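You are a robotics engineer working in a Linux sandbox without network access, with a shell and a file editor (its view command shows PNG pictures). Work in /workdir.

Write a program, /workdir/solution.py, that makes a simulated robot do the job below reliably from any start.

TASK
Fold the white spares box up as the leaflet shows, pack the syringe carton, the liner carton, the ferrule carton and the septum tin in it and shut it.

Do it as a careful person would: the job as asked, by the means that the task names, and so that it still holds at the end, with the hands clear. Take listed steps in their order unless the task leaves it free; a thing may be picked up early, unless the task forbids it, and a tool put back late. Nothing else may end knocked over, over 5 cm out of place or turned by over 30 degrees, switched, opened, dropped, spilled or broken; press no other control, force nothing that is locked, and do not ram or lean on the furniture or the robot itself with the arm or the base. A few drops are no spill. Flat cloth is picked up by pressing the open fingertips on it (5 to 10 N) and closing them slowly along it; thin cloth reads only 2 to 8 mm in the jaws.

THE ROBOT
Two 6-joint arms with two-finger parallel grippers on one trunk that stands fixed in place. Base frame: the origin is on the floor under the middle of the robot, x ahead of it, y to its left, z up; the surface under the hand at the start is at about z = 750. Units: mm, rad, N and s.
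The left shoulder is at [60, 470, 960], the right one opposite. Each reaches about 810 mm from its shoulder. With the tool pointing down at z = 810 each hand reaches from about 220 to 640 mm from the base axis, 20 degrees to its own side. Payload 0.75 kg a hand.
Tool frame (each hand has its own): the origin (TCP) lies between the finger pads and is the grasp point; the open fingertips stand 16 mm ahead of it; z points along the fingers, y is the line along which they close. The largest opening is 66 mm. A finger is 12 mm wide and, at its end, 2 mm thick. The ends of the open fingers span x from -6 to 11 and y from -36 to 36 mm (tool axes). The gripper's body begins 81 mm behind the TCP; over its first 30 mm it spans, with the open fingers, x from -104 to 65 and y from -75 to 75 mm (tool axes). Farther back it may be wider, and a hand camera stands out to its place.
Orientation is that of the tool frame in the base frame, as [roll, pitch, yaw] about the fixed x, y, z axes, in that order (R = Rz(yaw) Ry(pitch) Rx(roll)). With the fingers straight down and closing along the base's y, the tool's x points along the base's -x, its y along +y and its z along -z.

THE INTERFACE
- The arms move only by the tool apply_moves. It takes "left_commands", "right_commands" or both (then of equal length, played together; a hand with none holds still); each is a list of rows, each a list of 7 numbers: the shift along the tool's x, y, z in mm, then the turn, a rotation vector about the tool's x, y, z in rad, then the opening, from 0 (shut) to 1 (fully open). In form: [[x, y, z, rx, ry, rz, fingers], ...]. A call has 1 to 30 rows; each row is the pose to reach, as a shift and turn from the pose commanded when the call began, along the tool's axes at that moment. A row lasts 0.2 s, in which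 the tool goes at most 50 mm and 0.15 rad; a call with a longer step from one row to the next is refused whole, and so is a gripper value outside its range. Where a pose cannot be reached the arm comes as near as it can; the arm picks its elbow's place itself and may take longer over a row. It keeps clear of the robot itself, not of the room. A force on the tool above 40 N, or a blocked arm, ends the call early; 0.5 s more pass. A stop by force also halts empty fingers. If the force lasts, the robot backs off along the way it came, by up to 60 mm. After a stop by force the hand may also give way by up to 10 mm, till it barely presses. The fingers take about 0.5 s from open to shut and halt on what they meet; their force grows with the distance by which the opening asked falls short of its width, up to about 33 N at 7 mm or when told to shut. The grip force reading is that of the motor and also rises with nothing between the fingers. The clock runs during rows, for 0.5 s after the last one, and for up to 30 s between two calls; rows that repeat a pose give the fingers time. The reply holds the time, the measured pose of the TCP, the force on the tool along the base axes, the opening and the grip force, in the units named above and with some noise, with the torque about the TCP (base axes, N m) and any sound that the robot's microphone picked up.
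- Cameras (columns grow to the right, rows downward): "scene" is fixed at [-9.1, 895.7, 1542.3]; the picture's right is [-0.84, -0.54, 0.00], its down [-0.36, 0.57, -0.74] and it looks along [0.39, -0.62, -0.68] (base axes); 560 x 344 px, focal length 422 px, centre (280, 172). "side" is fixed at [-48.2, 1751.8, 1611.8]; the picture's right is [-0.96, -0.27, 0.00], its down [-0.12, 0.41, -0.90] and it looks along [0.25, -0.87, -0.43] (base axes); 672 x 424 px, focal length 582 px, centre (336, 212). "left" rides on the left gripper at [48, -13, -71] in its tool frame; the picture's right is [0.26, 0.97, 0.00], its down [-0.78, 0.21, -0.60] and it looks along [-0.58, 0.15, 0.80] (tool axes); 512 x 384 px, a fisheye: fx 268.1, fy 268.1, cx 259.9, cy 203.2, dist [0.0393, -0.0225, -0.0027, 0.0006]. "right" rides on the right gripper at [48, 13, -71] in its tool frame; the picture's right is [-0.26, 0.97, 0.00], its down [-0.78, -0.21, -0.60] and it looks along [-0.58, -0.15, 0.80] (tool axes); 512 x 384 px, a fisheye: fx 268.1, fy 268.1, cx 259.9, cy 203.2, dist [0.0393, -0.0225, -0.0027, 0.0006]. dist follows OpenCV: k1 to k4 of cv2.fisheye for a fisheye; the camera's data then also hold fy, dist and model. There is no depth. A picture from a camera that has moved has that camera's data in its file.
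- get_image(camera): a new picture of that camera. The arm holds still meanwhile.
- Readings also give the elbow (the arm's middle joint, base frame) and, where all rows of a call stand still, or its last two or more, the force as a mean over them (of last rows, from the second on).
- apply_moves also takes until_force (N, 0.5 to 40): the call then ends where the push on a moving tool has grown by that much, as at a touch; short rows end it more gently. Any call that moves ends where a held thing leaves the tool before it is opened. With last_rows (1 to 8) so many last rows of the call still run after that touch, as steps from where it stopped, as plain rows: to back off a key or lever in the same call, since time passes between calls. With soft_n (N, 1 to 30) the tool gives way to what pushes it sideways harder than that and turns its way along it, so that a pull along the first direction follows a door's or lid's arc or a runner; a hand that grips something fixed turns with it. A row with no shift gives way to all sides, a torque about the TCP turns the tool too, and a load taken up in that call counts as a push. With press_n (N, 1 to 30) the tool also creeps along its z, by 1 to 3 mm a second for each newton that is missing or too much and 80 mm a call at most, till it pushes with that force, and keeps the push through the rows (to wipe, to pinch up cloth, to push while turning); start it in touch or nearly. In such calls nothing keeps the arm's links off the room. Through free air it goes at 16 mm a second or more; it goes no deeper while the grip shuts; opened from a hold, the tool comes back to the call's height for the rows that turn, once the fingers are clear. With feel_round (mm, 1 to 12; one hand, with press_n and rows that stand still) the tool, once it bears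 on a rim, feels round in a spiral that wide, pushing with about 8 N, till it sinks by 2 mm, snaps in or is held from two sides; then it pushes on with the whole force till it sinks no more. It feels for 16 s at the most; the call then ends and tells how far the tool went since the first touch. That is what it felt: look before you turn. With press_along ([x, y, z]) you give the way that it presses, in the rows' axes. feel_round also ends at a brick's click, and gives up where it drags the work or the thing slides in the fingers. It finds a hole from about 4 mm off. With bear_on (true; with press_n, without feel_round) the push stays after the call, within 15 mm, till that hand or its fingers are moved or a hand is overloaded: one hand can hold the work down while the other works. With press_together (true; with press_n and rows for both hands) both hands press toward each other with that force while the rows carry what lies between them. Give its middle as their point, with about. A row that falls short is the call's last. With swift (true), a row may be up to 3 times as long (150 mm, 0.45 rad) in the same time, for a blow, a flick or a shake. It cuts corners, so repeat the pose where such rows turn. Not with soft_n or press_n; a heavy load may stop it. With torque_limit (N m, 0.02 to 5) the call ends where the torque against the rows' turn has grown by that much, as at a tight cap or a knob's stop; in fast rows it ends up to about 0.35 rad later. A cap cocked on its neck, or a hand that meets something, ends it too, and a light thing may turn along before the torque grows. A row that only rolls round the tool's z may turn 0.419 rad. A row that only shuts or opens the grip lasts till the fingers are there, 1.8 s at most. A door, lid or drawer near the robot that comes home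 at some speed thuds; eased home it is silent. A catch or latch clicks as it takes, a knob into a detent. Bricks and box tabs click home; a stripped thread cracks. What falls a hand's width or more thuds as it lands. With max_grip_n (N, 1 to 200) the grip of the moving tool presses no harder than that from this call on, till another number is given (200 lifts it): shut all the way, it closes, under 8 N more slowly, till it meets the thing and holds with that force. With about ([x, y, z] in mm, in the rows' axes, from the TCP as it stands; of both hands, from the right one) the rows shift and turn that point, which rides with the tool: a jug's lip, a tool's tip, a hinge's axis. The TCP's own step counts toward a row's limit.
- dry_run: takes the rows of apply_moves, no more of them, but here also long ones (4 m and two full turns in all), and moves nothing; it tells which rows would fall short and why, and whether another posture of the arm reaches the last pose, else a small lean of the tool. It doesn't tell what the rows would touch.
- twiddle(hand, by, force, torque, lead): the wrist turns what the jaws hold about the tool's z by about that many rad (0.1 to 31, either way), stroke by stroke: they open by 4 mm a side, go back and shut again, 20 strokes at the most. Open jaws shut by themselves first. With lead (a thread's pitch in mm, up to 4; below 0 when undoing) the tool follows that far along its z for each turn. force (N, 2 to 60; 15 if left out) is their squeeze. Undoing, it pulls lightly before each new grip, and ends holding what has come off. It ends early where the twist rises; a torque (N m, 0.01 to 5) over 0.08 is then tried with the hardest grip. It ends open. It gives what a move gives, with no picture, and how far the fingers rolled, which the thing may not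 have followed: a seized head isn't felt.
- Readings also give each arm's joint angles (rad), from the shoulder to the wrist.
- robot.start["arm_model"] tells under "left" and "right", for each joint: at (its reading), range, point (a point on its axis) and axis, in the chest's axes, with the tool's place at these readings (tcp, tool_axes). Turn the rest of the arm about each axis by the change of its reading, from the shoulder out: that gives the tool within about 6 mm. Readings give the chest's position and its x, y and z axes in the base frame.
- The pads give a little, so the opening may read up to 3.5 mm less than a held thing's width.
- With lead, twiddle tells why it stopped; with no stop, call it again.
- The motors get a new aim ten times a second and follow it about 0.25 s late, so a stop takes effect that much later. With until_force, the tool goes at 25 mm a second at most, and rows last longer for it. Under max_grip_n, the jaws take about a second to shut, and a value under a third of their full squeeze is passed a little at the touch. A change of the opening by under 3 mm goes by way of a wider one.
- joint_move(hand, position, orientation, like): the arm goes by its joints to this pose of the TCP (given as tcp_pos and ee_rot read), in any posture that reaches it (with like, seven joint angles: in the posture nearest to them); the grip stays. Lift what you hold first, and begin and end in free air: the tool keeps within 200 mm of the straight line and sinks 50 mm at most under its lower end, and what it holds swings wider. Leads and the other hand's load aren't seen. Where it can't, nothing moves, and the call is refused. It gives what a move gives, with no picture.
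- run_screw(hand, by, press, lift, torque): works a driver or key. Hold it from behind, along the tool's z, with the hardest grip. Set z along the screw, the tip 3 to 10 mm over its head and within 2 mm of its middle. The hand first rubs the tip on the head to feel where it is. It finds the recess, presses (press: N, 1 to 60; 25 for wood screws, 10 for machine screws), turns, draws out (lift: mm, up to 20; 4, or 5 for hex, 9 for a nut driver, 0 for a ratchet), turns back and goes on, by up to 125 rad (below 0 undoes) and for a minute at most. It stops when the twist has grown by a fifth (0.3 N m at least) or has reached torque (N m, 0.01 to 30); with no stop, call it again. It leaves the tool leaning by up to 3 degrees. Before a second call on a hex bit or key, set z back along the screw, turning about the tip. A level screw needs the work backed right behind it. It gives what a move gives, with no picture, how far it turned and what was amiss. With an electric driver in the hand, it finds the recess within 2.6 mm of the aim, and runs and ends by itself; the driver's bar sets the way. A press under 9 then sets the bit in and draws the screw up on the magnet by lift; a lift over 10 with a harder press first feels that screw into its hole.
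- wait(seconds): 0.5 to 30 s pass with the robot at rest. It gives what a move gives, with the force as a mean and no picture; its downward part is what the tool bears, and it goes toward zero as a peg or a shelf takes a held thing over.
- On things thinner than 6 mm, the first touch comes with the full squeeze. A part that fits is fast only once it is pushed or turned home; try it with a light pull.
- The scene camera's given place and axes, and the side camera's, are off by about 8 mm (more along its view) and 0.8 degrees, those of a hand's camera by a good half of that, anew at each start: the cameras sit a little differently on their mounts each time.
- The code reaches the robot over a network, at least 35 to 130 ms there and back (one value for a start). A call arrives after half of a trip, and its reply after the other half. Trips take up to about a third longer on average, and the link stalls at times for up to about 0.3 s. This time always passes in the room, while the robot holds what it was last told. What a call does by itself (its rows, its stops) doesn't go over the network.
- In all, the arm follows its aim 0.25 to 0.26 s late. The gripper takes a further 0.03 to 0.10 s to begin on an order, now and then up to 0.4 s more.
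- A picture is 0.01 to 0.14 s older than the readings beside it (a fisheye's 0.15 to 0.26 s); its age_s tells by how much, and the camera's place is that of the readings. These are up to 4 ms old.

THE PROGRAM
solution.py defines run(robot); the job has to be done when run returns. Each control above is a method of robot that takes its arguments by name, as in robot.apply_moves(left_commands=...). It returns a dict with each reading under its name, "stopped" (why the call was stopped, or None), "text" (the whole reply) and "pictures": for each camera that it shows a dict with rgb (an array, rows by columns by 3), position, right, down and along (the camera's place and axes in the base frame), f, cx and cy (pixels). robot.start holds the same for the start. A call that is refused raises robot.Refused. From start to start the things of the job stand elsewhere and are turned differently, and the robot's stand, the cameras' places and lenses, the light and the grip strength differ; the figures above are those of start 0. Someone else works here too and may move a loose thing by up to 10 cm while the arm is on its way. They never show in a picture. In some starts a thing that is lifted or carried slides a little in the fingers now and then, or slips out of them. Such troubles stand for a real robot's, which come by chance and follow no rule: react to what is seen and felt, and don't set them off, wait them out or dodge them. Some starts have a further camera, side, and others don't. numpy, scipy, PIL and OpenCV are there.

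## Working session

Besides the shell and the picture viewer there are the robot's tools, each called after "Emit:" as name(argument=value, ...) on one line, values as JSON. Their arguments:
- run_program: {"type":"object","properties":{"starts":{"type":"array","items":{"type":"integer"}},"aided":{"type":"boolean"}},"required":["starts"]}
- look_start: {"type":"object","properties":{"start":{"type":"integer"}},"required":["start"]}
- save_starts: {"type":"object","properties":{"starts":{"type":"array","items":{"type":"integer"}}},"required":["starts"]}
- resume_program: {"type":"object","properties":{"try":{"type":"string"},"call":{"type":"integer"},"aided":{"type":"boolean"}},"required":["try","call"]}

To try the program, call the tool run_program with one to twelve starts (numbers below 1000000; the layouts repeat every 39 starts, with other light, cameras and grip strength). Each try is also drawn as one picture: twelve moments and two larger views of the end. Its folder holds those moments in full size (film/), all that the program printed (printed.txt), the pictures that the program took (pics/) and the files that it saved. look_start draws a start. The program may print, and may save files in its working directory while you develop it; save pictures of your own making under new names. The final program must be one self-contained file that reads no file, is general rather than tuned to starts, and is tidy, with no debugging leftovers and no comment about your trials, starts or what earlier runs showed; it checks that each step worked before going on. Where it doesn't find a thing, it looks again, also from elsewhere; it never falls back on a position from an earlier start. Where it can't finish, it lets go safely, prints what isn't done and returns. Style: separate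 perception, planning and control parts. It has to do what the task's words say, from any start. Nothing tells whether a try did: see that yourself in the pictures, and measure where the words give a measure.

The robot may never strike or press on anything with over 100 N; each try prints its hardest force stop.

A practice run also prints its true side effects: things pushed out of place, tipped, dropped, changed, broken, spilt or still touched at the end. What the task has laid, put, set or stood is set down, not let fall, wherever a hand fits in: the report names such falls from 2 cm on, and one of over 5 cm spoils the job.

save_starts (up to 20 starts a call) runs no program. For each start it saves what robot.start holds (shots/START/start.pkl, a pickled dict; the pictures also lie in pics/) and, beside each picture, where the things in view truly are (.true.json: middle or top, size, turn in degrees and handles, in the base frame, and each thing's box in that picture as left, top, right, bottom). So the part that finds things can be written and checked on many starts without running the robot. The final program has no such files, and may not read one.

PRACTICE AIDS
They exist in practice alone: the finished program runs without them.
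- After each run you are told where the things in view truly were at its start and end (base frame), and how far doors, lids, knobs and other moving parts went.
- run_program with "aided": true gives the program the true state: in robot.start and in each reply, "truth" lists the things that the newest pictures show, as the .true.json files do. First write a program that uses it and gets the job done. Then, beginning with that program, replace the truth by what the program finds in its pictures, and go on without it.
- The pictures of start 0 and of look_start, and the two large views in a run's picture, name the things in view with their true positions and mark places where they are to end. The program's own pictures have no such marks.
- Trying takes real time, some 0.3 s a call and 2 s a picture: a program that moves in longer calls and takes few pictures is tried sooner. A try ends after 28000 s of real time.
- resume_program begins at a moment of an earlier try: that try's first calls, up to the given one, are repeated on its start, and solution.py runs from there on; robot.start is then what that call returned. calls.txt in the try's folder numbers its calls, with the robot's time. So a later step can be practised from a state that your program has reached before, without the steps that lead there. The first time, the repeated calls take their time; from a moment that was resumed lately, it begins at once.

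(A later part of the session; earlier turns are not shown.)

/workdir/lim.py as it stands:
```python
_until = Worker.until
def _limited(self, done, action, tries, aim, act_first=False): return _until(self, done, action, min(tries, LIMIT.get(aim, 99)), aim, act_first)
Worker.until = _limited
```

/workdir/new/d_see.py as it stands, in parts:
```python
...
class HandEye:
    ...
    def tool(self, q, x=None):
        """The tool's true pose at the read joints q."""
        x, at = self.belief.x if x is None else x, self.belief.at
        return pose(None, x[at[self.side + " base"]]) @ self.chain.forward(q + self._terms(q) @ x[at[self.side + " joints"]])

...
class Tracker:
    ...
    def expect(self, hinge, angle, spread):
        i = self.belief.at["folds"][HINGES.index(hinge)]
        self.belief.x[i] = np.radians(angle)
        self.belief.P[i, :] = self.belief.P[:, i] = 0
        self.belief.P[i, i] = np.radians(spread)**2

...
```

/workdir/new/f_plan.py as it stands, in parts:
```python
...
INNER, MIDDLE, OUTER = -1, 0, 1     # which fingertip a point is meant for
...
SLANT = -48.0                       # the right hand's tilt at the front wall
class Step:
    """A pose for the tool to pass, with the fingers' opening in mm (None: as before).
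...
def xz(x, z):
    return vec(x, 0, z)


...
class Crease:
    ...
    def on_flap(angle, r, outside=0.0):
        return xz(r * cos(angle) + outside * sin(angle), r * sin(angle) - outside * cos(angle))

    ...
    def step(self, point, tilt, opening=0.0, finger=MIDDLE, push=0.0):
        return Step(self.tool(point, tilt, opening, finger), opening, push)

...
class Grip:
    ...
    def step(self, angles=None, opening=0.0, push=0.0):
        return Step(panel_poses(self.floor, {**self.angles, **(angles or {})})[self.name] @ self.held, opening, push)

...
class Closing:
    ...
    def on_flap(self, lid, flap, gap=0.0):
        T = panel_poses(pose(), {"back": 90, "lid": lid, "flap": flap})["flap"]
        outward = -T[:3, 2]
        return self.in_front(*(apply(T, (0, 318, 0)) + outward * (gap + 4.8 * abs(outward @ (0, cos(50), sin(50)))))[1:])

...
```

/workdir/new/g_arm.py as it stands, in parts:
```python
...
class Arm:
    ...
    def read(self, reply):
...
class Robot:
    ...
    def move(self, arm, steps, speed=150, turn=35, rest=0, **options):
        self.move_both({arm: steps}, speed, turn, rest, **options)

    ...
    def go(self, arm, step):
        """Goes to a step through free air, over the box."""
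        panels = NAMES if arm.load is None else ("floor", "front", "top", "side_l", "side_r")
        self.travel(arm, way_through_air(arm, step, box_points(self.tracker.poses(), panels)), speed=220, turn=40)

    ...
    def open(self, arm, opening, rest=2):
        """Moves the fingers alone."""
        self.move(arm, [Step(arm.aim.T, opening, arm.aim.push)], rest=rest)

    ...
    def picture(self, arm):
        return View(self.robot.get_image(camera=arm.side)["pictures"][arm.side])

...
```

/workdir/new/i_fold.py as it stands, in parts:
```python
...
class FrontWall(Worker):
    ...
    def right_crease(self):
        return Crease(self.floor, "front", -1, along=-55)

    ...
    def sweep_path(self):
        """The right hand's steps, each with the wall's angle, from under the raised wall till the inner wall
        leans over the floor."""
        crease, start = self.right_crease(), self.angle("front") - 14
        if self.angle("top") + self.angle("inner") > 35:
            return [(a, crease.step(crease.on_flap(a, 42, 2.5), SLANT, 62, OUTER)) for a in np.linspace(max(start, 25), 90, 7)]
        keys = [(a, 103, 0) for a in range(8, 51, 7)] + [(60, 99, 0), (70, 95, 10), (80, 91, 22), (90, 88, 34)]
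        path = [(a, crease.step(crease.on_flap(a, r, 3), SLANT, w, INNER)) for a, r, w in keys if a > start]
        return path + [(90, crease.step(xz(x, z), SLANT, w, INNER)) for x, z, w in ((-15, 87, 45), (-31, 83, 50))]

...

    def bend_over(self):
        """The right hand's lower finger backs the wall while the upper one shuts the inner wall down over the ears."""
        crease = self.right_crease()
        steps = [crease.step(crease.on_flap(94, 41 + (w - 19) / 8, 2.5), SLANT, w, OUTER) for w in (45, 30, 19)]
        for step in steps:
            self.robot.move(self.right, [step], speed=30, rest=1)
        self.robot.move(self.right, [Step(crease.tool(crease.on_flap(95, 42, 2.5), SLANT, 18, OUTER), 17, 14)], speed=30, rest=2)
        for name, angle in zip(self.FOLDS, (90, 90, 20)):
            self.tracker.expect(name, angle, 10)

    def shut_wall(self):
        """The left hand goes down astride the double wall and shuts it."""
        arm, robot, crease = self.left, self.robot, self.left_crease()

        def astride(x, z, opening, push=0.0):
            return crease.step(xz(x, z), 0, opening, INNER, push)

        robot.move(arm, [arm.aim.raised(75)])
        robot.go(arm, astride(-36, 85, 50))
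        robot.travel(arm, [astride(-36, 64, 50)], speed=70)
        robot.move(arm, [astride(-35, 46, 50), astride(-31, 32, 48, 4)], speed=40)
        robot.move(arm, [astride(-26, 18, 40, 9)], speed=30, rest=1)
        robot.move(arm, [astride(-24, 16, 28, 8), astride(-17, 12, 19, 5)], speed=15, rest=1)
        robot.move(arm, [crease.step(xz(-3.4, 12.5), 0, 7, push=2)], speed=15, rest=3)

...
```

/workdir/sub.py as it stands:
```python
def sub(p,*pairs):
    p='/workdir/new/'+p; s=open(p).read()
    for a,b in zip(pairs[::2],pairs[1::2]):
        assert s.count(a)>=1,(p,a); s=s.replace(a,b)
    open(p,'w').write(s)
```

Emit:
resume_program(try="079_start3", call=217, aided=true)

```text
start 3: the program ran to its end; ended at 557 s after 73 calls; force stops 0; side effects: none; picture: runs/082_start3/film.png
truly, at the start (base frame, mm): white spares box middle [389.0, 211.0, 751.0], turned -4.0 degrees; syringe carton middle [431.0, -115.0, 764.0], turned -83.0 degrees; white spares box inside top [389.0, 213.0, 753.0], turned -4.0 degrees; liner carton middle [350.0, -112.0, 763.0], turned -88.0 degrees; ferrule carton middle [264.0, -87.0, 763.0], turned -81.0 degrees; septum tin middle [271.0, -173.0, 764.0], turned -85.0 degrees; white spares box front wall middle [381.0, 103.0, 751.0], turned to -0.0 degrees (shut 90.0, open 0.0); white spares box left front ear middle [264.0, 112.0, 751.0], turned to -0.0 degrees (shut 90.0, open 0.0); white spares box wall top middle [379.0, 74.0, 751.0], turned to -0.0 degrees (shut 90.0, open 0.0); white spares box left side middle [271.0, 219.0, 751.0], turned to 0.0 degrees (shut 90.0, open 0.0); white spares box inner wall middle [377.0, 44.0, 751.0], turned to -0.0 degrees (shut 90.0, open 0.0); grey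 picking tray middle [343.0, -122.0, 756.0], turned -85.0 degrees; white spares box right front ear middle [499.0, 96.0, 751.0], turned to -0.0 degrees (shut 90.0, open 0.0); white spares box right side middle [507.0, 204.0, 751.0], turned to 0.0 degrees (shut 90.0, open 0.0); white spares box back wall middle [396.0, 319.0, 751.0], turned to -0.0 degrees (shut 90.0, open 0.0); white spares box left back ear middle [278.0, 327.0, 751.0], turned to 0.0 degrees (shut 90.0, open 0.0)
truly, at the end (base frame, mm): white spares box middle [387.0, 344.0, 752.0], turned -23.0 degrees; syringe carton middle [431.0, -115.0, 764.0], turned -83.0 degrees; white spares box inside top [388.0, 346.0, 753.0], turned -23.0 degrees; liner carton middle [350.0, -112.0, 763.0], turned -88.0 degrees; ferrule carton middle [264.0, -87.0, 763.0], turned -81.0 degrees; septum tin middle [271.0, -173.0, 764.0], turned -85.0 degrees; white spares box inner wall middle [328.0, 203.0, 799.0], turned to 6.4 degrees (shut 90.0, open 0.0); white spares box wall top middle [337.0, 224.0, 780.0], turned to 4.3 degrees (shut 90.0, open 0.0); white spares box right back ear middle [487.0, 397.0, 785.0], turned to 73.4 degrees (shut 90.0, open 0.0); white spares box front wall middle [347.0, 248.0, 765.0], turned to 30.1 degrees (shut 90.0, open 0.0); white spares box right side middle [478.0, 306.0, 777.0], turned to 74.1 degrees (shut 90.0, open 0.0); white spares box left back ear middle [351.0, 447.0, 786.0], turned to 85.1 degrees (shut 90.0, open 0.0); white spares box right front ear middle [423.0, 246.0, 785.0], turned to 91.9 degrees (shut 90.0, open 0.0); white spares box left front ear middle [290.0, 301.0, 786.0], turned to 91.7 degrees (shut 90.0, open 0.0); white spares box back wall middle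 [429.0, 444.0, 752.0], turned to -0.0 degrees (shut 90.0, open 0.0); white spares box left side middle [294.0, 383.0, 777.0], turned to 70.5 degrees (shut 90.0, open 0.0)
truly, parts that move: white spares box front wall turns from 90 (shut) to 0 (open) degrees: -0 at the start, -0 to 100.4 on the way, 30.1 at the end; white spares box left front ear turns from 90 (shut) to 0 (open) degrees: -0 at the start, -0 to 133.1 on the way, 91.7 at the end; white spares box wall top turns from 90 (shut) to 0 (open) degrees: -0 at the start, -0.5 to 18.8 on the way, 4.3 at the end; white spares box left side turns from 90 (shut) to 0 (open) degrees: 0 at the start, 0 to 78.1 on the way, 70.5 at the end; white spares box inner wall turns from 90 (shut) to 0 (open) degrees: -0 at the start, -0 to 21.6 on the way, 6.4 at the end; white spares box right front ear turns from 90 (shut) to 0 (open) degrees: -0 at the start, -0 to 146.4 on the way, 91.9 at the end; white spares box right side turns from 90 (shut) to 0 (open) degrees: 0 at the start, 0 to 80.4 on the way, 74.1 at the end; white spares box back wall turns from 90 (shut) to 0 (open) degrees: -0 at the start, -0.4 to 0.1 on the way, -0 at the end
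```

```bash
cd /workdir; W=170 KEEPR='s/L\(-2[3-7],1[0-9][^)]*\) //' ./tr 082 3 233 330; grep -E "Trying|TROUBLE|CRASH|STATE" runs/082_start3/more.txt
```

```text
233 446s go R(-16,-206.4,57.9 w66.1 g0 F7) | 384,231,0,y-10 
234 SEE look r ok 12 0.79 0.2s at 381,234,y-10 d(-3,3,y-0)
235 448s nudge_edge R(-14,-182.4,28.6 w56.2 g0 F7) | 384,231,0,y-10 
236 449s nudge_edge R(-15,-181.4,21.2 w55.9 g0 F10) | 384,231,0,y-10 
237 450s nudge_edge R(-13,-171.6,21.5 w56.5 g1 F17) | 384,231,0,y-10 
238 454s curl_edge R(-8,-157.4,53.3 w57.1 g3 F0) | 386,235,0,y-9 t=14 i=22 
239 456s curl_edge R(-15,-187.7,42.8 w56.3 g0 F-9) | 386,235,0,y-9 t=0 i=6 
240 457s nudge_edge R(-14,-180.4,27.7 w56.3 g0 F6) | 386,235,0,y-9 
241 458s nudge_edge R(-14,-179.3,21.6 w56.3 g0 F5) | 386,235,0,y-9 
242 460s nudge_edge R(-14,-167.5,21.4 w55.9 g0 F7) | 386,235,0,y-9 
243 463s lift R(-13,-98.4,97.2 w56.1 g1 F4) | 386,235,0,y-9 f=54 t=8 i=15 
244 467s wait R(-14,-97.1,97.9 w56.1 g1 F4) | 386,235,0,y-9 f=56 t=7 i=14 
245 468s crease_and_leave R(-17,-133.1,69.5 w56.1 g0 F-8) | 386,234,0,y-9 f=30 t=2 i=8 
246 470s crease_and_leave R(-16,-169.2,92.8 w56.1 g0 F-9) | 386,234,0,y-9 f=28 t=1 
247 471s go R(-16,-219.7,106.4 w65.9 g0 F-7) | 386,234,0,y-9 
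248 SEE look r ok 16 0.91 2.8s at 385,236,y-9 d(-1,2,y-0) f29/28 t4/1 i4/8!!
249 476s go R(-55,-218.9,73.7 w65.9 g0 F4) | 386,234,0,y-9 
250 SEE look r ok 15 0.94 0.2s at 385,236,y-9 d(-1,2,y-0) i4/8!!
251 478s sweep R(-55,-200.6,41.7 w0.0 g21 F6) | 386,234,0,y-9 
252 482s sweep R(-54,-68.6,65.5 w50.2 g0 F6) | 386,234,0,y-9 sl=76 sr=79 f=96 t=18 i=22 lf=123 rf=131 
253 484s bend_over R(-55,-65.7,65.4 w45.2 g0 F7) | 387,234,0,y-9 sl=75 sr=78 f=97 t=19 lf=125 rf=135 
254 485s bend_over R(-54,-67.8,67.5 w30.4 g1 F-2) | 387,234,0,y-9 sl=74 sr=77 f=96 t=17 i=19 lf=120 rf=130 
255 486s bend_over R(-54,-69.3,68.7 w19.4 g1 F-1) | 387,234,0,y-9 t=16 i=18 lf=114 rf=123 
256 487s bend_over R(-54,-72.7,57.7 w19.1 g4 F14) | 387,234,0,y-9 sl=71 sr=75 f=100 i=14 lf=133 rf=146 
257 488s shut_wall L(-29,10.1,75.0 w20.0 g0 F-7) R(-55,-78.2,35.0 w17.4 g0 F2) | 389,268,1,y-9 sl=70 sr=74 f=61 t=6 i=8 lf=93 rf=93 
258 492s go L(49,-64.3,83.9 w49.2 g0 F1) R(-53,-80.1,32.9 w16.7 g0 F3) | 393,275,4,y-10 f=53 t=4 i=6 lf=92 rf=92 
259 493s shut_wall L(49,-67.7,65.1 w49.4 g0 F6) R(-54,-80.7,30.9 w16.6 g0 F2) | 398,297,25,y-15 f=34 t=6 i=9 
260 495s shut_wall L(49,-74.7,31.7 w47.9 g0 F4) R(-55,-81.3,28.8 w16.8 g0 F2) | 422,309,73,y-18 f=15 t=4 i=7 
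261 496s shut_wall L(48,-76.5,18.6 w39.9 g0 F9) R(-56,-81.3,28.1 w16.8 g0 F1) | 428,309,80,y-17 f=12 t=2 i=5 
262 498s shut_wall L(48,-73.6,10.8 w19.0 g0 F4) R(-57,-81.2,27.8 w17.2 g0 F2) | 419,320,75,y-18 f=10 
263 500s shut_wall L(48,-78.6,12.2 w6.2 g0 F3) R(-57,-81.3,27.4 w17.2 g0 F1) | 406,329,58,y-20 t=3 i=6 
264 501s press_home L(47,-79.3,11.5 w6.5 g0 F2) R(-57,-80.1,29.7 w34.1 g0 F-1) | 387,344,1,y-23 f=25 t=4 
265 503s press_home L(47,-79.7,11.6 w6.5 g0 F2) R(-56,-106.9,89.3 w30.5 g0 F-7) | 387,344,1,y-23 
266 504s beside L(47,-80.0,7.0 w12.1 g0 F3) R(-56,-107.1,89.7 w30.5 g0 F-6) | 387,344,1,y-23 
267 506s press_home L(47,-80.1,6.9 w12.1 g0 F4) R(-56,-70.8,66.9 w0.0 g19 F3) | 387,344,1,y-23 
268 508s press_home L(47,-80.2,6.8 w12.1 g0 F2) R(-58,-71.5,44.4 w0.0 g19 F6) | 387,344,1,y-23 
269 510s press_home L(47,-80.2,6.7 w12.1 g0 F2) R(-57,-74.9,31.5 w0.0 g20 F4) | 387,344,1,y-23 
270 511s press_home L(47,-80.2,6.5 w12.1 g0 F2) R(-59,-72.6,22.8 w0.0 g20 F5) | 387,344,1,y-23 
271 513s press_home L(47,-80.4,6.6 w12.1 g0 F2) R(-59,-70.4,12.0 w0.0 g19 F6) | 387,344,1,y-23 
272 514s press_home L(47,-80.4,6.5 w12.1 g0 F3) R(-61,-73.3,2.4 w0.0 g20 F5) | 387,344,1,y-23 
273 515s press_home L(47,-80.4,6.4 w12.1 g0 F2) R(-62,-73.2,1.5 w0.0 g19 F10) | 387,344,1,y-23 
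274 517s beside L(46,-80.1,4.7 w6.5 g0 F1) R(-62,-73.1,1.5 w0.0 g19 F10) | 387,344,1,y-23 
275 519s beside L(46,-80.1,4.5 w10.5 g0 F2) R(-62,-73.0,1.5 w0.0 g19 F10) | 387,344,1,y-23 
276 521s beside L(46,-80.1,4.4 w6.4 g0 F2) R(-62,-73.0,1.4 w0.0 g19 F11) | 387,344,1,y-23 
277 523s beside L(46,-80.1,4.3 w10.2 g0 F1) R(-62,-72.8,1.4 w0.0 g19 F10) | 387,344,1,y-23 
278 524s beside L(46,-80.1,4.2 w6.6 g0 F1) R(-62,-72.8,1.4 w0.0 g20 F11) | 387,344,1,y-23 
279 526s beside L(46,-80.2,4.4 w10.7 g0 F1) R(-62,-72.8,1.4 w0.0 g20 F10) | 387,344,1,y-23 
280 528s beside L(46,-80.1,4.4 w6.9 g0 F1) R(-62,-72.8,1.4 w0.0 g19 F10) | 387,344,1,y-23 
281 530s beside L(46,-80.0,4.3 w11.2 g0 F-0) R(-62,-72.8,1.4 w0.0 g20 F11) | 387,344,1,y-23 
282 531s roll_over L(46,-80.0,4.2 w11.2 g0 F1) R(-59,-63.2,17.2 w15.3 g0 F-6) | 387,344,1,y-23 
283 532s roll_over L(46,-80.0,4.1 w11.2 g0 F0) R(-56,-120.7,100.2 w20.0 g0 F-7) | 387,344,1,y-23 f=30 
284 534s release L(46,-80.0,4.1 w40.1 g0 F2) | 387,344,1,y-23 
285 535s release L(78,-78.5,83.6 w40.1 g0 F0) | 387,344,1,y-23 
286 539s go L(11,128.8,170.2 w66.1 g0 F-1) R(-56,-121.7,101.3 w20.0 g0 F-5) | 387,344,1,y-23 
287 541s go L(10,129.0,170.4 w66.1 g0 F-1) R(-16,-219.4,109.1 w65.5 g0 F-7) | 387,344,1,y-23 
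288 SEE look r ok 14 0.80 11.0s at 386,333,y-21 d(-1,-11,y2) f38/30!! t66/4?!! i66/6!! sl79/70!! lf84/92!! sr82/74!! rf83/92!!
289 557s go L(18,37.5,171.2 w66.1 g0 F-2) R(-15,-220.3,111.3 w65.5 g0 F3) | 387,344,1,y-23 
290 SEE look r ok 7 0.63 3.0s at 386,334,y-21 d(-1,-10,y2) f38/30!! t65/4!! i66/6!! sl79/70!! lf84/92!! sr81/74!! rf83/92!!
TROUBLE could not lock the front wall
TROUBLE could not lock the front wall
```

```bash
cd /workdir; grep -ln "click" runs/*/printed.txt runs/*/more.txt 2>/dev/null | tr '\n' ' '; echo; grep -l "83" exp/e*.py | tr '\n' ' '; echo; grep -n -B3 -A28 "def sweep\|def front" exp/lib.py | cut -c1-250 | head -90
```

```text
runs/057_start0/more.txt 
exp/e2.py exp/e3.py 
```

```bash
cd /workdir; ls -la --time-style=full-iso exp/e2[5-9].py exp/e3[0-4].py | cut -c25-; for r in 050 051 052 053 054 055 056 057 058; do echo "$r $(wc -l < runs/${r}_start0/more.txt) $(grep -c . runs/${r}_start0/calls.txt)"; done; cut -c1-230 runs/057_start0/more.txt | head -40; cat exp/e33.py | cut -c1-260
```

```text
 1251 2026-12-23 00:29:51.013731456 +0000 exp/e25.py
  429 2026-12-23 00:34:56.837717721 +0000 exp/e26.py
  736 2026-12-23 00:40:02.992327716 +0000 exp/e27.py
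  536 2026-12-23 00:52:18.707882129 +0000 exp/e28.py
  895 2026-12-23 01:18:26.978414257 +0000 exp/e29.py
 1252 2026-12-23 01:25:51.605580535 +0000 exp/e30.py
 1289 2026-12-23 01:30:09.061568973 +0000 exp/e31.py
 1144 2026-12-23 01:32:35.225177761 +0000 exp/e32.py
  820 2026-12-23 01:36:21.561552245 +0000 exp/e33.py
 1068 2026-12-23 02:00:52.485486187 +0000 exp/e34.py
050 8 398
051 3 387
052 8 401
053 8 402
054 9 405
055 11 407
056 9 417
057 10 423
058 14 567
11 90.5 68.7 109.7 88.3 88.3 90.1 89.9 w11.4 g1.6  r(-52,-55.5,52.8 F[-2, -12, 32])
10 90.5 68.7 109.7 88.3 88.3 90.2 89.9 w10.7 g1.8  r(-52,-55.4,52.9 F[-2, -10, 31])
9 90.5 68.7 109.8 88.3 88.3 90.2 89.9 w9.7 g14.8  r(-52,-55.2,52.9 F[-2, -8, 32])
8 90.5 68.7 110.0 88.3 88.3 90.2 89.9 w9.5 g14.2  r(-52,-55.1,52.9 F[-1, -8, 32])
7 90.3 73.3 106.9 88.5 88.5 89.8 89.9 w9.1 g12.1  r(-52,-55.0,52.7 F[0, -6, 30])
10 90.0 81.8 98.6 88.9 88.9 89.6 89.9 w10.2 g0.6 heard: click, click r(-52,-54.9,51.4 F[0, -5, 29])
5 90.0 81.9 98.6 88.9 88.9 89.6 89.9 w8.9 g21.4  r(-52,-54.7,51.4 F[0, -6, 29])
9 90.2 82.5 97.9 88.9 88.9 89.8 89.9 w9.5 g4.4  r(-52,-54.6,51.3 F[0, -4, 28])
STATE home call 422
90.3 83.0 97.4 89.0 89.0 89.8 89.9 w49.5 g0.1 
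RESUME = '/workdir/runs/056_start0/state_home.pkl'
def experiment(R):
    tr, L, Rt = R.tracker, R.left, R.right; flip = R.extra['flip']; B = tr.floor(); tau = -48; XR = -55
    v = lambda y, z, w, N=0: Step(B @ tool_pose((48, y, z), (-.4, 0, -1), Y, flip=1), w, N)
    a = vec(0, -sin(tau), -cos(tau)); c = vec(0, -cos(tau), sin(tau))
    def rt(x, z, w=0, N=0): return Step(B @ tool_pose(FW(vec(x, XR, z)), a, c, flip=-1), w, N)
    fine = lambda: ' '.join(f"{true_angle(R, h):.1f}" for h in ('front', 'top', 'inner', 'side_l', 'side_r', 'ear_lf', 'ear_rf')) + f" w{L.width} g{L.squeeze} " + sounds(R)
    for w in (11, 10, 9, 8, 7, 10, 5, 9):
        R.move(L, [v(-78.1, 13, w, 8)], rest=6); print(w, fine(), rsay(R, Rt, B))
    save_state(R, 'home', flip=flip)
    R.move(L, [v(-78, 16, 50)], rest=2); print(fine())
```

```bash
cd /workdir; for e in 29 30 31 32; do echo "== e$e"; tail -n +2 exp/e$e.py | cut -c1-330; done; for r in 049 050 051 052 053 054 055 056; do echo "== $r"; cut -c1-200 runs/${r}_start0/more.txt; done
```

```text
== e29
def experiment(R):
    tr, L, Rt = R.tracker, R.left, R.right; flip = R.extra['flip']
    R.travel(Rt, [Step(pose(None, (0, -60, 30)) @ Rt.aim.T)])
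    B, rt, on = notch(R); save_state(R, 'notch', flip=flip)
    v = v_close(R, B); save_state(R, 'v', flip=flip)
    R.move(L, [v(-78.1, 14, 11.5, 2)], rest=2); OUT.append(fstr(R))
    for k, N in enumerate((12, 17, 22, 28)):
        R.move(Rt, [rt(on(95), 17 - k, N, 1)], speed=20, rest=2); OUT.append(f"N{N}" + fstr(R) + f"{Rt.width} g{Rt.squeeze}" + rsay(R, Rt, B) + sounds(R))
    flush(); R.picture('left'); save_state(R, 'home', flip=flip)
    R.move(Rt, [rt(on(90, 6), 40)], rest=1); R.move(Rt, [rt(on(90, 6) + vec(35, 0, 35), 40)]); OUT.append(fstr(R))
    R.move(L, [v(-78, 16, 50)], rest=2); R.move(L, [v(-78, 100, 50)]); OUT.append(fstr(R)); flush()
    save_state(R, 'end', flip=flip)
== e30
def experiment(R):
    tr, L, Rt = R.tracker, R.left, R.right; flip = R.extra['flip']; B = tr.floor(); tau = -48; XR = -55
    v = lambda y, z, w, N=0: Step(B @ tool_pose((48, y, z), (-.4, 0, -1), Y, flip=1), w, N)
    a = vec(0, -sin(tau), -cos(tau)); c = vec(0, -cos(tau), sin(tau))
    def rt(x, z, w=0, N=0): return Step(B @ tool_pose(FW(vec(x, XR, z)), a, c, flip=-1), w, N)
    R.move(Rt, [Step(Rt.aim.T, 34)], rest=1); R.move(Rt, [rt(25, 80, 30)], speed=60); OUT.append(fstr(R))
    R.move(L, [v(-78.1, 13, 11.5, 6)], rest=2); OUT.append(fstr(R))
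    R.travel(Rt, [rt(0, 80, 1), rt(-16, 68, 1)], speed=60); OUT.append(fstr(R) + rsay(R, Rt, B)); flush()
    for k, N in enumerate((0, 8, 16, 24, 32)):
        R.move(Rt, [rt(-17 - k * 0.5, 56 - k, 1, N)], speed=20, rest=2); OUT.append(f"N{N}" + fstr(R) + rsay(R, Rt, B) + sounds(R)); flush()
    R.picture('left'); save_state(R, 'home', flip=flip)
    R.move(L, [v(-78.1, 13, 0, 6)], rest=4); OUT.append('sq' + fstr(R) + sounds(R))
    R.move(Rt, [rt(-16, 70, 1), rt(30, 100, 1)], speed=60); OUT.append(fstr(R))
    R.move(L, [v(-78, 16, 50)], rest=2); R.move(L, [v(-78, 100, 50)]); OUT.append(fstr(R)); flush()
    save_state(R, 'end', flip=flip)
== e31
def experiment(R):
    tr, L, Rt = R.tracker, R.left, R.right; flip = R.extra['flip']; B = tr.floor(); tau = -48; XR = -55
    v = lambda y, z, w, N=0: Step(B @ tool_pose((48, y, z), (-.4, 0, -1), Y, flip=1), w, N)
    a = vec(0, -sin(tau), -cos(tau)); c = vec(0, -cos(tau), sin(tau))
    def rt(x, z, w=0, N=0): return Step(B @ tool_pose(FW(vec(x, XR, z)), a, c, flip=-1), w, N)
    R.move(Rt, [Step(Rt.aim.T, 34)], rest=1); R.move(Rt, [rt(25, 90, 30)], speed=60); R.jump(Rt, rt(25, 100).T)
    R.move(L, [v(-78.1, 13, 12.5, 8)], rest=2); OUT.append(fstr(R))
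    R.travel(Rt, [rt(0, 80, 1), rt(-12, 68, 1)], speed=60); OUT.append(fstr(R) + rsay(R, Rt, B)); flush()
    for x, z, N in ((-13, 56, 0), (-13, 55, 10), (-14, 54, 20), (-17, 53, 20), (-20, 52, 22), (-23, 51, 24), (-26, 50, 28)):
        R.move(Rt, [rt(x, z, 1, N)], speed=20, rest=2); OUT.append(f"N{N}" + fstr(R) + rsay(R, Rt, B) + sounds(R)); flush()
    R.picture('left'); save_state(R, 'home', flip=flip)
    R.move(L, [v(-78.1, 13, 0, 6)], rest=4); OUT.append('sq' + fstr(R) + sounds(R))
    R.move(Rt, [rt(-16, 70, 1), rt(30, 100, 1)], speed=60); OUT.append(fstr(R))
    R.move(L, [v(-78, 16, 50)], rest=2); OUT.append(fstr(R)); flush()
    save_state(R, 'end', flip=flip)
== e32
def experiment(R):
    tr, L, Rt = R.tracker, R.left, R.right; flip = R.extra['flip']; B = tr.floor(); tau = -48; XR = -55
    v = lambda y, z, w, N=0: Step(B @ tool_pose((48, y, z), (-.4, 0, -1), Y, flip=1), w, N)
    a = vec(0, -sin(tau), -cos(tau)); c = vec(0, -cos(tau), sin(tau))
    def rt(x, z, w=0, N=0): return Step(B @ tool_pose(FW(vec(x, XR, z)), a, c, flip=-1), w, N)
    for k in range(3):
        R._took(R.robot.wait(seconds=4)); OUT.append(fstr(R) + rsay(R, Rt, B) + sounds(R)); flush()
    for x, z, N in ((-26, 50, 36), (-27, 50, 44), (-29, 50, 50)):
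        R.move(Rt, [rt(x, z, 1, N)], speed=20, rest=2); OUT.append(f"N{N}" + fstr(R) + rsay(R, Rt, B) + sounds(R))
        R._took(R.robot.wait(seconds=4)); OUT.append(fstr(R) + sounds(R)); flush()
    R.picture('left'); save_state(R, 'home', flip=flip)
    R.move(L, [v(-78.1, 13, 0, 6)], rest=4); OUT.append('sq' + fstr(R) + sounds(R))
    R.move(Rt, [rt(-16, 70, 1), rt(30, 100, 1)], speed=60); OUT.append(fstr(R))
    R.move(L, [v(-78, 16, 50)], rest=2); OUT.append(fstr(R)); flush()
    save_state(R, 'end', flip=flip)
== 049
TROUBLE the right arm cannot reach [429. 144. 817.]
== 050
l(29,10.7,5.3 F[0, 3, 19]) x[-1. -0.  0.] ease 0.27 [f49 t0+68 e87,87 s83,83 y247 z0 w20 g0 F19]r(-55,-94.1,56.9 F[-8, -14, 5]) 69.4[f66 t0+68 e87,87 s83,83 y247 z0 w20 g0 F17]r(-55,-78.7,65.7 F[-9, -
STATE notch call 383
[f84 t2+109 e89,89 s83,83 y248 z0 w20 g0 F-8] [f84 t2+111 e89,89 s84,84 y248 z0 w66 g0 F5] [f85 t-2+117 e89,89 s84,84 y246 z4 w46 g31 F3] [f85 t-2+117 e89,89 s84,84 y246 z4 w46 g30 F2]
STATE v call 388
[f85 t-2+117 e89,89 s84,84 y246 z5 w46 g30 F2] N12[f85 t-2+118 e89,89 s85,85 y246 z5 w46 g30 F2]17.3 g9.2r(-50,-80.9,50.3 F[3, -3, 15]) N17[f85 t-2+118 e89,89 s85,85 y246 z5 w46 g31 F1]17.0 g12.7r(-50
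STATE home call 394
[f85 t-1+118 e89,89 s85,85 y236 z5 w46 g29 F2] [f51 t-1+80 e87,87 s85,85 y261 z1 w50 g0 F-7]
STATE end call 398
== 051
l(29,10.8,5.2 F[2, 2, 20]) x[-1. -0.  0.] ease 0.27 [f49 t0+68 e87,87 s83,83 y247 z0 w20 g0 F19]r(-55,-94.3,56.8 F[-8, -14, 5]) 69.4[f65 t0+68 e87,87 s83,83 y247 z0 w20 g0 F18]r(-54,-79.7,64.9 F[-9, -
STATE notch call 383
TROUBLE stopped in row 4 (right hand): the held thing left the tool; the commanded pose is now the measured one
== 052
l(27,10.9,5.2 F[-5, 4, 19]) x[-1. -0.  0.] ease 0.27 [f49 t0+68 e87,87 s83,83 y247 z0 w20 g0 F20]r(-54,-94.4,56.9 F[-7, -15, 5]) 69.4[f67 t0+68 e87,87 s83,83 y247 z0 w20 g0 F20]r(-55,-78.6,65.8 F[-10,
STATE notch call 384
[f86 t3+107 e89,89 s84,84 y252 z0 w20 g0 F-8] [f85 t3+104 e89,89 s84,84 y254 z0 w60 g0 F4] [f86 t5+118 e89,89 s86,86 y251 z0 w60 g1 F3] [f90 t9+134 e90,90 s87,87 y252 z1 w15 g7 F11] [f90 t15+133 e90,9
STATE v call 391
[f90 t18+132 e90,90 s88,88 y249 z1 w14 g10 F19] N12[f90 t20+132 e90,90 s88,88 y248 z1 w14 g10 F20]17.4 g0.6r(-54,-74.8,49.8 F[0, 1, 3]) N17[f90 t22+131 e90,90 s88,88 y248 z2 w14 g10 F18]16.2 g3.7r(-55
STATE home call 397
[f90 t29+130 e90,90 s88,88 y246 z1 w13 g8 F15] [f52 t12+80 e87,87 s87,87 y248 z1 w50 g0 F-6]
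STATE end call 401
== 053
l(27,10.9,5.2 F[-5, 4, 19]) x[-1. -0.  0.] ease 0.27 [f49 t0+68 e87,87 s83,83 y247 z0 w20 g0 F20]r(-54,-94.0,56.9 F[-7, -15, 4]) 69.4[f66 t0+68 e87,87 s83,83 y247 z0 w20 g0 F20]r(-54,-79.1,65.8 F[-10,
STATE notch call 383
[f89 t5+114 e90,90 s83,83 y249 z0 w20 g0 F-8] [f89 t5+114 e90,90 s83,83 y249 z0 w50 g0 F4] [f90 t11+119 e90,90 s84,84 y247 z0 w48 g1 F10]l(50,-76.3,37.4 F[-15, 11, 10]) [f90 t12+124 e90,90 s85,85 y242
STATE v call 391
[f90 t52+122 e90,90 s88,88 y247 z2 w12 g6 F-0] N12[f90 t53+122 e90,90 s88,88 y247 z2 w12 g5 F0]17.6 g8.5r(-56,-74.9,47.5 F[1, 3, 2]) N17[f90 t53+122 e90,90 s88,88 y248 z2 w12 g4 F0]17.3 g9.5r(-56,-74.
STATE home call 397
[f90 t55+120 e90,90 s88,88 y246 z2 w12 g3 F3] [f52 t24+77 e87,87 s86,86 y259 z0 w50 g0 F-7]
STATE end call 402
== 054
[f90 t59+121 e90,90 s88,88 y247 z5 w8 g12 F0] [f90 t55+120 e90,90 s88,88 y245 z3 w12 g2 F2] [f90 t55+120 e90,90 s88,88 y245 z2 w13 g2 F1]r(-54,-62.5,86.7 F[-9, -17, 4])
N0[f90 t55+120 e90,90 s88,88 y245 z2 w13 g2 F2]r(-53,-60.5,70.8 F[-5, -10, 4])
N8[f90 t55+120 e90,90 s88,88 y245 z2 w13 g2 F1]r(-54,-62.6,60.2 F[-9, -14, 5])
N16[f90 t55+120 e90,90 s88,88 y245 z2 w12 g1 F1]r(-54,-63.3,54.8 F[-2, -8, 6])
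N24[f90 t55+120 e90,90 s88,88 y245 z1 w12 g3 F0]r(-54,-63.2,54.2 F[-5, -11, 10])
N32[f90 t56+119 e90,90 s88,88 y245 z0 w12 g1 F1]r(-53,-62.6,53.9 F[-6, -11, 15])
STATE home call 401
sq[f90 t59+120 e90,90 s88,88 y246 z1 w8 g21 F2] [f90 t59+120 e90,90 s88,88 y243 z1 w8 g21 F1] [f78 t30+90 e88,88 s88,88 y225 z66 w52 g5 F-8]
STATE end call 405
== 055
[f90 t54+120 e90,90 s88,88 y245 z2 w13 g2 F2] [f90 t53+120 e90,90 s88,88 y244 z2 w13 g2 F2]r(-56,-69.6,68.2 F[-10, -17, 5])
N0[f90 t53+120 e90,90 s88,88 y244 z2 w13 g2 F2]r(-54,-68.0,57.6 F[-3, -9, 5])
N10[f90 t53+120 e90,90 s88,88 y245 z1 w13 g2 F1]r(-54,-67.7,55.6 F[4, 4, 7])
N20[f90 t53+120 e90,90 s88,88 y245 z0 w13 g1 F1]r(-54,-67.7,55.4 F[-4, -9, 13])
N20[f90 t57+117 e90,90 s88,88 y245 z0 w13 g0 F2]r(-54,-66.9,55.3 F[-6, -17, 16])
N22[f90 t61+114 e90,90 s88,88 y246 z0 w13 g1 F2]r(-53,-64.1,54.5 F[-8, -18, 18])
N24[f90 t66+111 e90,90 s88,88 y247 z0 w13 g0 F2]r(-53,-60.7,53.4 F[-9, -19, 18])
N28[f90 t68+110 e90,90 s88,88 y249 z0 w13 g1 F2]r(-53,-57.6,53.3 F[-10, -22, 21])
STATE home call 404
sq[f90 t69+111 e90,90 s88,88 y249 z0 w8 g33 F1] [f90 t69+112 e90,90 s88,88 y243 z1 w8 g33 F2] [f85 t43+90 e89,90 s88,88 y230 z1 w50 g0 F-5]
STATE end call 407
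== 056
[f90 t68+110 e90,90 s88,88 y249 z0 w13 g1 F3]r(-52,-57.2,53.2 F[-6, -17, 20])
[f90 t68+110 e90,90 s88,88 y249 z0 w13 g0 F3]r(-52,-57.0,53.1 F[-5, -13, 21])
[f90 t68+110 e90,90 s88,88 y249 z0 w13 g1 F3]r(-52,-56.7,53.0 F[-4, -10, 20])
N36[f90 t69+110 e90,90 s88,88 y249 z0 w13 g0 F1]r(-52,-56.5,53.0 F[8, 8, 24]) [f90 t69+110 e90,90 s88,88 y250 z0 w13 g1 F2]
N44[f90 t69+110 e90,90 s88,88 y250 z0 w13 g0 F2]r(-52,-56.6,53.1 F[-5, -11, 26]) [f90 t69+110 e90,90 s88,88 y250 z0 w13 g1 F1]
N50[f90 t69+110 e90,90 s88,88 y250 z0 w13 g1 F2]r(-52,-56.0,52.9 F[-3, -12, 31]) [f90 t69+110 e90,90 s88,88 y250 z0 w13 g1 F1]
STATE home call 414
sq[f90 t70+110 e90,90 s88,88 y250 z0 w8 g33 F2] [f90 t69+111 e90,90 s88,88 y243 z0 w8 g33 F2] [f86 t46+91 e89,90 s88,88 y234 z0 w50 g0 F-7]
STATE end call 417
```

```bash
cd /workdir; for r in 061_start0 064_start0 065_start0 067_start0; do echo "== $r"; cut -c1-700 runs/$r/more.txt | head -12; done; grep -n -A14 "^def notch\|^def v_close" exp/lib.py | cut -c1-330; grep -l "62 *, *0\|103" exp/e*.py; ls -la --time-style=full-iso exp/e3[5-9].py exp/e4*.py | cut -c40-; ls -ld --time-style=full-iso runs/06[0-9]_start0 | cut -c40-
```

```text
== 061_start0
[f90 t82+97 e90,90 s89,89 y248 z1 w40 g0 F-6]
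drag 368 245 -15 [368, 249, 751] y-1 t0 side_l=89 front=90 ear_lf=90 top=82 inner=97 ear_lb=77 side_r=89 ear_rb=83 see0.95 F18 F16 [369. 247.] -13 F16 [370. 246.] -15
STATE locked call 436
wing_r 18 see0.97 see1.00 N35 F19 m1.2 t-2.0 s1.1[2d w59.2 g23 i-13,0.7 o47,-0.7 F22] TR left hand out of reach, approached as far as the arm can: row 8 (row 8
wing_r 18 see0.92 N10 F31 m-0.3 t1.0 s-0.3[0d w51.7 g0 i6,8.1 o57,-2.5 F26] TR left hand out of reach, approached as far as the arm can: row 10 (row 
wing_r 18 see0.91 N10 F25 m-0.3 t1.0 s-0.2[0d w53.8 g4 i9,11.4 o61,-1.7 F17] R[0d w45.3 g0 i-4 F1]
wing_r 18 see0.96 N23 F19 m-0.3 t1.0 s-0.2[0d w53.7 g4 i5,12.0 o57,-1.4 F14] R[1d w46.5 g0 i-12 F-5]
wing_r 18 see0.96 N42 F15 m-0.3 t1.0 s-0.2[1d w53.7 g3 i-2,14.1 o50,-1.1 F12] R[1d w46.1 g0 i-15 F-7] TR the left arm cannot reach [439. 489. 826.]
wing_r 18 see0.95 N42 F9 m-0.1 t1.0 s-0.5[1d w53.0 g2 i-2,15.4 o48,-1.0 F6] R[1d w46.3 g0 i-6 F-6]
TROUBLE left hand out of reach, approached as far as the arm can: row 3 (row 3: joint 5 at its end (1 is at the shoulder); short by 22.0 mm and 0.087 rad)
== 064_start0
[f90 t83+96 e90,90 s89,89 y248 z1 w40 g0 F-6]
drag 410 235 -0.2760513535068016 [406, 240, 751] y1 t0 side_l=89 front=90 ear_lf=90 top=83 inner=96 ear_lb=77 side_r=89 ear_rb=83 see0.94 F18 F18 [409. 237.] -0
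ridge r(-56,-65.2,53.8 F[4, 5, 10]) see0.91
STATE locked call 439
wing_r see0.97 N24 F19 m1.1 t-1.5 R[16d w31.1 g0 i-10 F4]
wing_r fork 37 see1.00 met[24d w23.9 g33 i12,8.0 o36,8.1 F16] f[37d w14.3 g33 i22 F-0] f[18d w0.3 g24 i30 F-6] f[18d w0.3 g25 i7 F-6]
wing_r 120[18d w32.2 g0 i-44 F-5] 165[18d w32.2 g0 i-60 F5] flat[18d w32.2 g0 i-64,9.7 o-32,10.4 F5] [402, 238, 752] y4 t0  held[18d w32.2 g0 i-66 F4] rest[18d w32.2 g0 i-14 F-9]
STATE wing_r call 469
wing_l see0.95 N28 F21 m0.3 t-3.5 R[1d w21.4 g0 i1 F3]
wing_l see0.91 N21 F18 m0.6 t-2.5 R[7d w36.0 g0 i-11 F4] H[7d w0.4 g0 i4 F3]
wing_l see0.93 N10 F16 m0.4 t-2.5 R[9d w30.8 g0 i-7 F4]
wing_l see0.95 N10 F17 m0.3 t-3.5 R[9d w22.3 g0 i-3 F4]
== 065_start0
flap 1 8 see1.00 rest 0.1 N21 F19 m0.2 t-2.5 r4N21[5d w57.9 g8 i-13,1.3 o45,2.7 F20] r9N18[12d w57.4 g7 i-13,1.3 o44,8.0 F20] r15N15[20d w57.0 g6 i-13,1.8 o42,14.4 F14] r22N17[5d w35.6 g0 i-8,3.0 o25,14.9 F4] r29N23[5d w11.6 g0 i1,6.8 o11,12.0 F4]
flap 1 5 see1.00 rest 4.7 N26 F19 m0.5 t-2.5 r4N26[10d w58.2 g7 i-13,1.1 o45,2.5 F20] r9N23[17d w57.8 g6 i-13,0.8 o44,7.5 F20] r15N20[25d w56.8 g4 i-13,1.5 o42,13.9 F16] r22N20[32d w52.5 g5 i-11,2.0 o39,19.9 F11] r29N25[15d w37.0 g0 i-9,2.3 o24,19.2 F6] r36N31[15d w18.6 g0 i-5,4.9 o10,15.3 F5]
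[406, 234, 751] y1 t0 side_l=89 front=90 ear_lf=90 top=82 inner=97 ear_lb=77 wing_l=0 flap=15
wing_l -1 8 see0.92 rest 0.5 N20 F20 m0.2 t-3.5 r4N20[5d w51.5 g8 i-8,1.8 o44,2.6 F9] r9N26[11d w51.2 g7 i-7,1.8 o44,6.8 F12] r15N30[0d w35.5 g0 i-0,2.1 o34,9.6 F6] r22N36[0d w14.6 g0 i12,4.7 o26,9.7 F4]
wing_l -1 5 see0.94 rest 0.2 N29 F26 m0.7 t-3.0 r4N29[5d w54.8 g6 i-10,1.5 o45,3.1 F17] r9N28[11d w54.3 g6 i-10,1.6 o44,7.6 F16] r15N28[0d w34.9 g1 i-3,2.3 o31,9.9 F6] r22N34[0d w14.4 g0 i10,4.8 o24,9.8 F4]
[408, 232, 751] y0 t0 side_l=89 front=90 ear_lf=90 top=82 inner=97 ear_lb=76 side_r=89 wing_l=1 flap=15
wing_r -1 8 see1.00 rest 0.4 N21 F18 m1.3 t1.0 r4N21[0d w47.8 g7 i-13,0.4 o35,3.5 F30] r9N18[0d w40.2 g4 i-7,0.7 o33,7.1 F26] r15N15[0d w22.4 g2 i1,1.3 o23,7.3 F15]
wing_r -1 5 see1.00 rest 0.4 N24 F18 m1.2 t-1.5 r4N24[7d w60.3 g5 i-15,0.5 o45,3.2 F16] r9N24[14d w59.6 g4 i-15,0.5 o44,8.6 F16] r15N25[0d w45.5 g0 i-15,0.9 o29,11.0 F19] r22N22[0d w28.6 g0 i-11,1.4 o16,10.7 F14]
[409, 228, 752] y-1 t0 side_l=89 front=90 ear_lf=90 top=82 inner=97 ear_lb=76 flap=15
STATE pinched call 540
== 067_start0
wing_r 1 R0 [t-1.4 d2.1 gap3.6 F25 2/20 > 43/7 F22 H43] R20
wing_r fork -1 -18 34 met[33d w23.0 g33 i12,11.6 o35,11.6 F17] f[51d w12.4 g33 i21 F3] f[67d w6.7 g33 i20 F0] f[89d w2.1 g33 i-0 F-7]
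wing_r 138[137d w2.0 g33 i-25,23.0 o-24,24.5 F5] up[118d w23.7 g1 i-48,21.7 o-24,22.0 F5] flat[84d w23.8 g1 i-56,5.2 o-33,5.2 F5] [395, 243, 752] y9 t0  held[82d w23.7 g1 i-58 F8] rest[58d w23.4 g0 i-14 F-8]
STATE wing_r call 472
wing_l -1 R0 TR left hand out of reach, approached as far as the arm can: row 5 (row 5 R0 TR left hand out of reach, approached as far as the arm can: row 5 (row 5 R0 TR left hand out of reach, approached as far as the arm can: row 1 (row 1 R0 TR left hand out of reach, approached as far as the arm can: row 4 (row 4 R0 TR left hand out of reach, approached as far as the arm can: row 3 (row 3 R0 TR left hand out of reach, approached as far as the arm can: row 4 (row 4 R0 TR left hand out of reach, approached as far as the arm can: row 4 (row 4
TROUBLE left hand out of reach, approached as far as the arm can: row 4 (row 4: the arm would meet the robot's body; short by 15.0 mm and 0.0 rad)
100:def notch(R, XR=-55, XL=30, tau=-48, lean=0, zo=46, push=14):
101-    tr, L, Rt = R.tracker, R.left, R.right; B = tr.floor(); f0 = true_angle(R, 'front')
102-    pin = lambda z, N=0: Step(B @ tool_pose((XL, 10, CARD + z), (0, -.25, -1), Y, 20, flip=1), 20, N)
103-    R.swing(L, pin(90)); R.travel(L, [pin(7)], speed=100); R.move(L, [pin(0, 12)], speed=25, rest=1); OUT.append(rsay(R, L, B))
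104-    a = vec(0, -sin(tau), -cos(tau)); c = vec(0, -cos(tau), sin(tau)); a = a * cos(lean) + X * sin(lean)
105-    def rt(p, w, N=0, ex=0): return Step(B @ tool_pose(FW(p + XR * Y), a, c, w, OUTER, flip=-1), w - ex, N)
106-    on = lambda f, out=2.5: Crease.on_flap(f, zo, out)
107-    T = rt(on(90), 20).T; OUT.append(f"x{(inv(B) @ T)[:3, 0].round(1)} ease {Rt.ease([rt(on(f0), 66), rt(on(90), 20)]):.2f}")
108-    back = vec(-sin(tau), 0, cos(tau))
109-    R.swing(Rt, rt(on(f0, 5) + 50 * back, 66)); R.travel(Rt, [rt(on(f0, 5), 66)], speed=60); OUT.append(fstr(R) + rsay(R, Rt, B))
110-    for part in ((f0, (f0 + 90) / 2), (80, 93)):
111-        R.move(Rt, [rt(on(f), 66) for f in part], speed=40, rest=1); OUT.append(f"{part[-1]}" + fstr(R) + rsay(R, Rt, B))
112-    on = lambda f, out=2.5, r=42: Crease.on_flap(f, r, out)
113-    for w in (45, 30, 19):
114-        R.move(Rt, [rt(on(94, r=41 + (w - 19) / 8), w)], speed=30, rest=1); OUT.append(f"w{w}" + fstr(R) + f"{Rt.width} g{Rt.squeeze}")
--
117:def v_close(R, B, XL=48, z=14):
118-    L = R.left; lean = (-.4, 0, -1)
119-    v = lambda y, z, w, N=0: Step(B @ tool_pose((XL, y, z), lean, Y, flip=1), w, N)
120-    vi = lambda x, z, w, N=0: Step(B @ tool_pose(FW(vec(x, XL, z)), lean, -Y, w, INNER, flip=-1), w, N)
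121-    R.move(L, [Step(pose(None, 75 * Z) @ L.aim.T, 20)]); OUT.append(fstr(R))
122-    R.swing(L, vi(-36, 85, 50)); R.travel(L, [vi(-36, 62, 50)], speed=70); OUT.append(fstr(R))
123-    R.move(L, [vi(-35, 46, 50), vi(-31, 32, 48, 4)], speed=40); OUT.append(fstr(R) + rsay(R, L, B))
124-    R.move(L, [vi(-26, 18, 40, 9)], speed=30, rest=1); OUT.append(fstr(R) + rsay(R, L, B))
125-    R.move(L, [vi(-24, 16, 28, 8), vi(-17, 12, 19, 5)], speed=15, rest=1); OUT.append(fstr(R) + rsay(R, L, B))
126-    R.move(L, [v(-78.1, z, 7, 2)], speed=15, rest=3); OUT.append(fstr(R) + rsay(R, L, B)); flush()
127-    return v
128-def rcal(R):
129-    tr, Rt = R.tracker, R.right; B = tr.floor(); P = lambda p, z, y, f: B @ tool_pose(p, z, y, flip=f)
130-    R.jump(Rt, P((-30, -200, 170), (.2, .45, -.85), X, 1)); R.move(Rt, [Rt.aim], rest=1)
131-    for p, z, y in (((-30, -190, 150), (.2, .45, -.85), X), ((-80, -150, 110), (.1, .6, -.75), (1, .3, 0)), ((0, -150, 110), (.4, .6, -.7), (1, -.8, 0)), ((-55, -170, 75), (0, .74, -.67), (0, -.67, -.74))):
3 01:48:57.532901890 +0000 exp/e35.py
3 01:57:23.972160024 +0000 exp/e36.py
3 02:04:49.781475530 +0000 exp/e37.py
3 02:10:10.661461120 +0000 exp/e38.py
3 03:23:44.829262885 +0000 exp/e39.py
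2 18:18:30.999573928 +0000 exp/e4.py
3 03:37:36.777225523 +0000 exp/e40.py
3 03:45:28.881204321 +0000 exp/e41.py
3 04:03:52.109154776 +0000 exp/e42.py
3 04:28:37.024572836 +0000 exp/e43.py
3 04:47:50.025036310 +0000 exp/e44.py
3 04:54:55.453017205 +0000 exp/e45.py
3 05:01:04.760269810 +0000 exp/e46.py
3 05:07:42.496982758 +0000 exp/e47.py
3 01:59:44.593489236 +0000 runs/060_start0
3 02:03:37.269478787 +0000 runs/061_start0
3 02:09:17.053463527 +0000 runs/062_start0
3 03:30:39.317244270 +0000 runs/064_start0
3 03:41:51.317214092 +0000 runs/065_start0
3 04:02:56.965157253 +0000 runs/067_start0
3 04:11:07.673135216 +0000 runs/068_start0
3 04:27:19.889091554 +0000 runs/069_start0
```

```bash
cd /workdir; python3 - <<'E'
from sub import sub
s=open('new/i_fold.py').read()
s=s.replace("((-15, 87, 45), (-31, 83, 50))]","((-14, 90, 50), (-32, 87, 64))]")
a=s.index("    def bend_over(self):"); b=s.index("    def shut_wall(self):")
s=s[:a]+'''    def bend_over(self):
        """The right hand's lower finger backs the wall while the upper one lays the inner wall down over the ears.
        It ends holding the wall's top."""
        crease = self.right_crease()
        for keys in (((-41, 75, 66), (-41, 60, 66)), ((-31, 50, 50), (-21, 48, 35))):
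            self.robot.move(self.right, [crease.step(xz(x, z), SLANT, w, INNER) for x, z, w in keys], speed=30, rest=1, late=True)
        self.robot.move(self.right, [crease.step(crease.on_flap(94, 41, 2.5), SLANT, 19, OUTER)], speed=20, rest=1, late=True)
        self.robot.move(self.right, [Step(crease.tool(crease.on_flap(95, 42, 2.5), SLANT, 18, OUTER), 17, 14)], speed=30, rest=2)
        for name, angle in zip(self.FOLDS, (90, 50, 65)):
            self.tracker.expect(name, angle, 6)

'''+s[b:]
s=s.replace('''        robot.go(arm, astride(-36, 85, 50))
''','''        robot.go(arm, astride(-36, 85, 50))
        robot.picture(arm)
''')
open('new/i_fold.py','w').write(s)
E
./mk "RESUME={3:'/workdir/runs/079_start3/state_ears.pkl'}" "LAST='front'" "LIMIT={'lock the front wall':2}" lim.py
```

```text
ok
```

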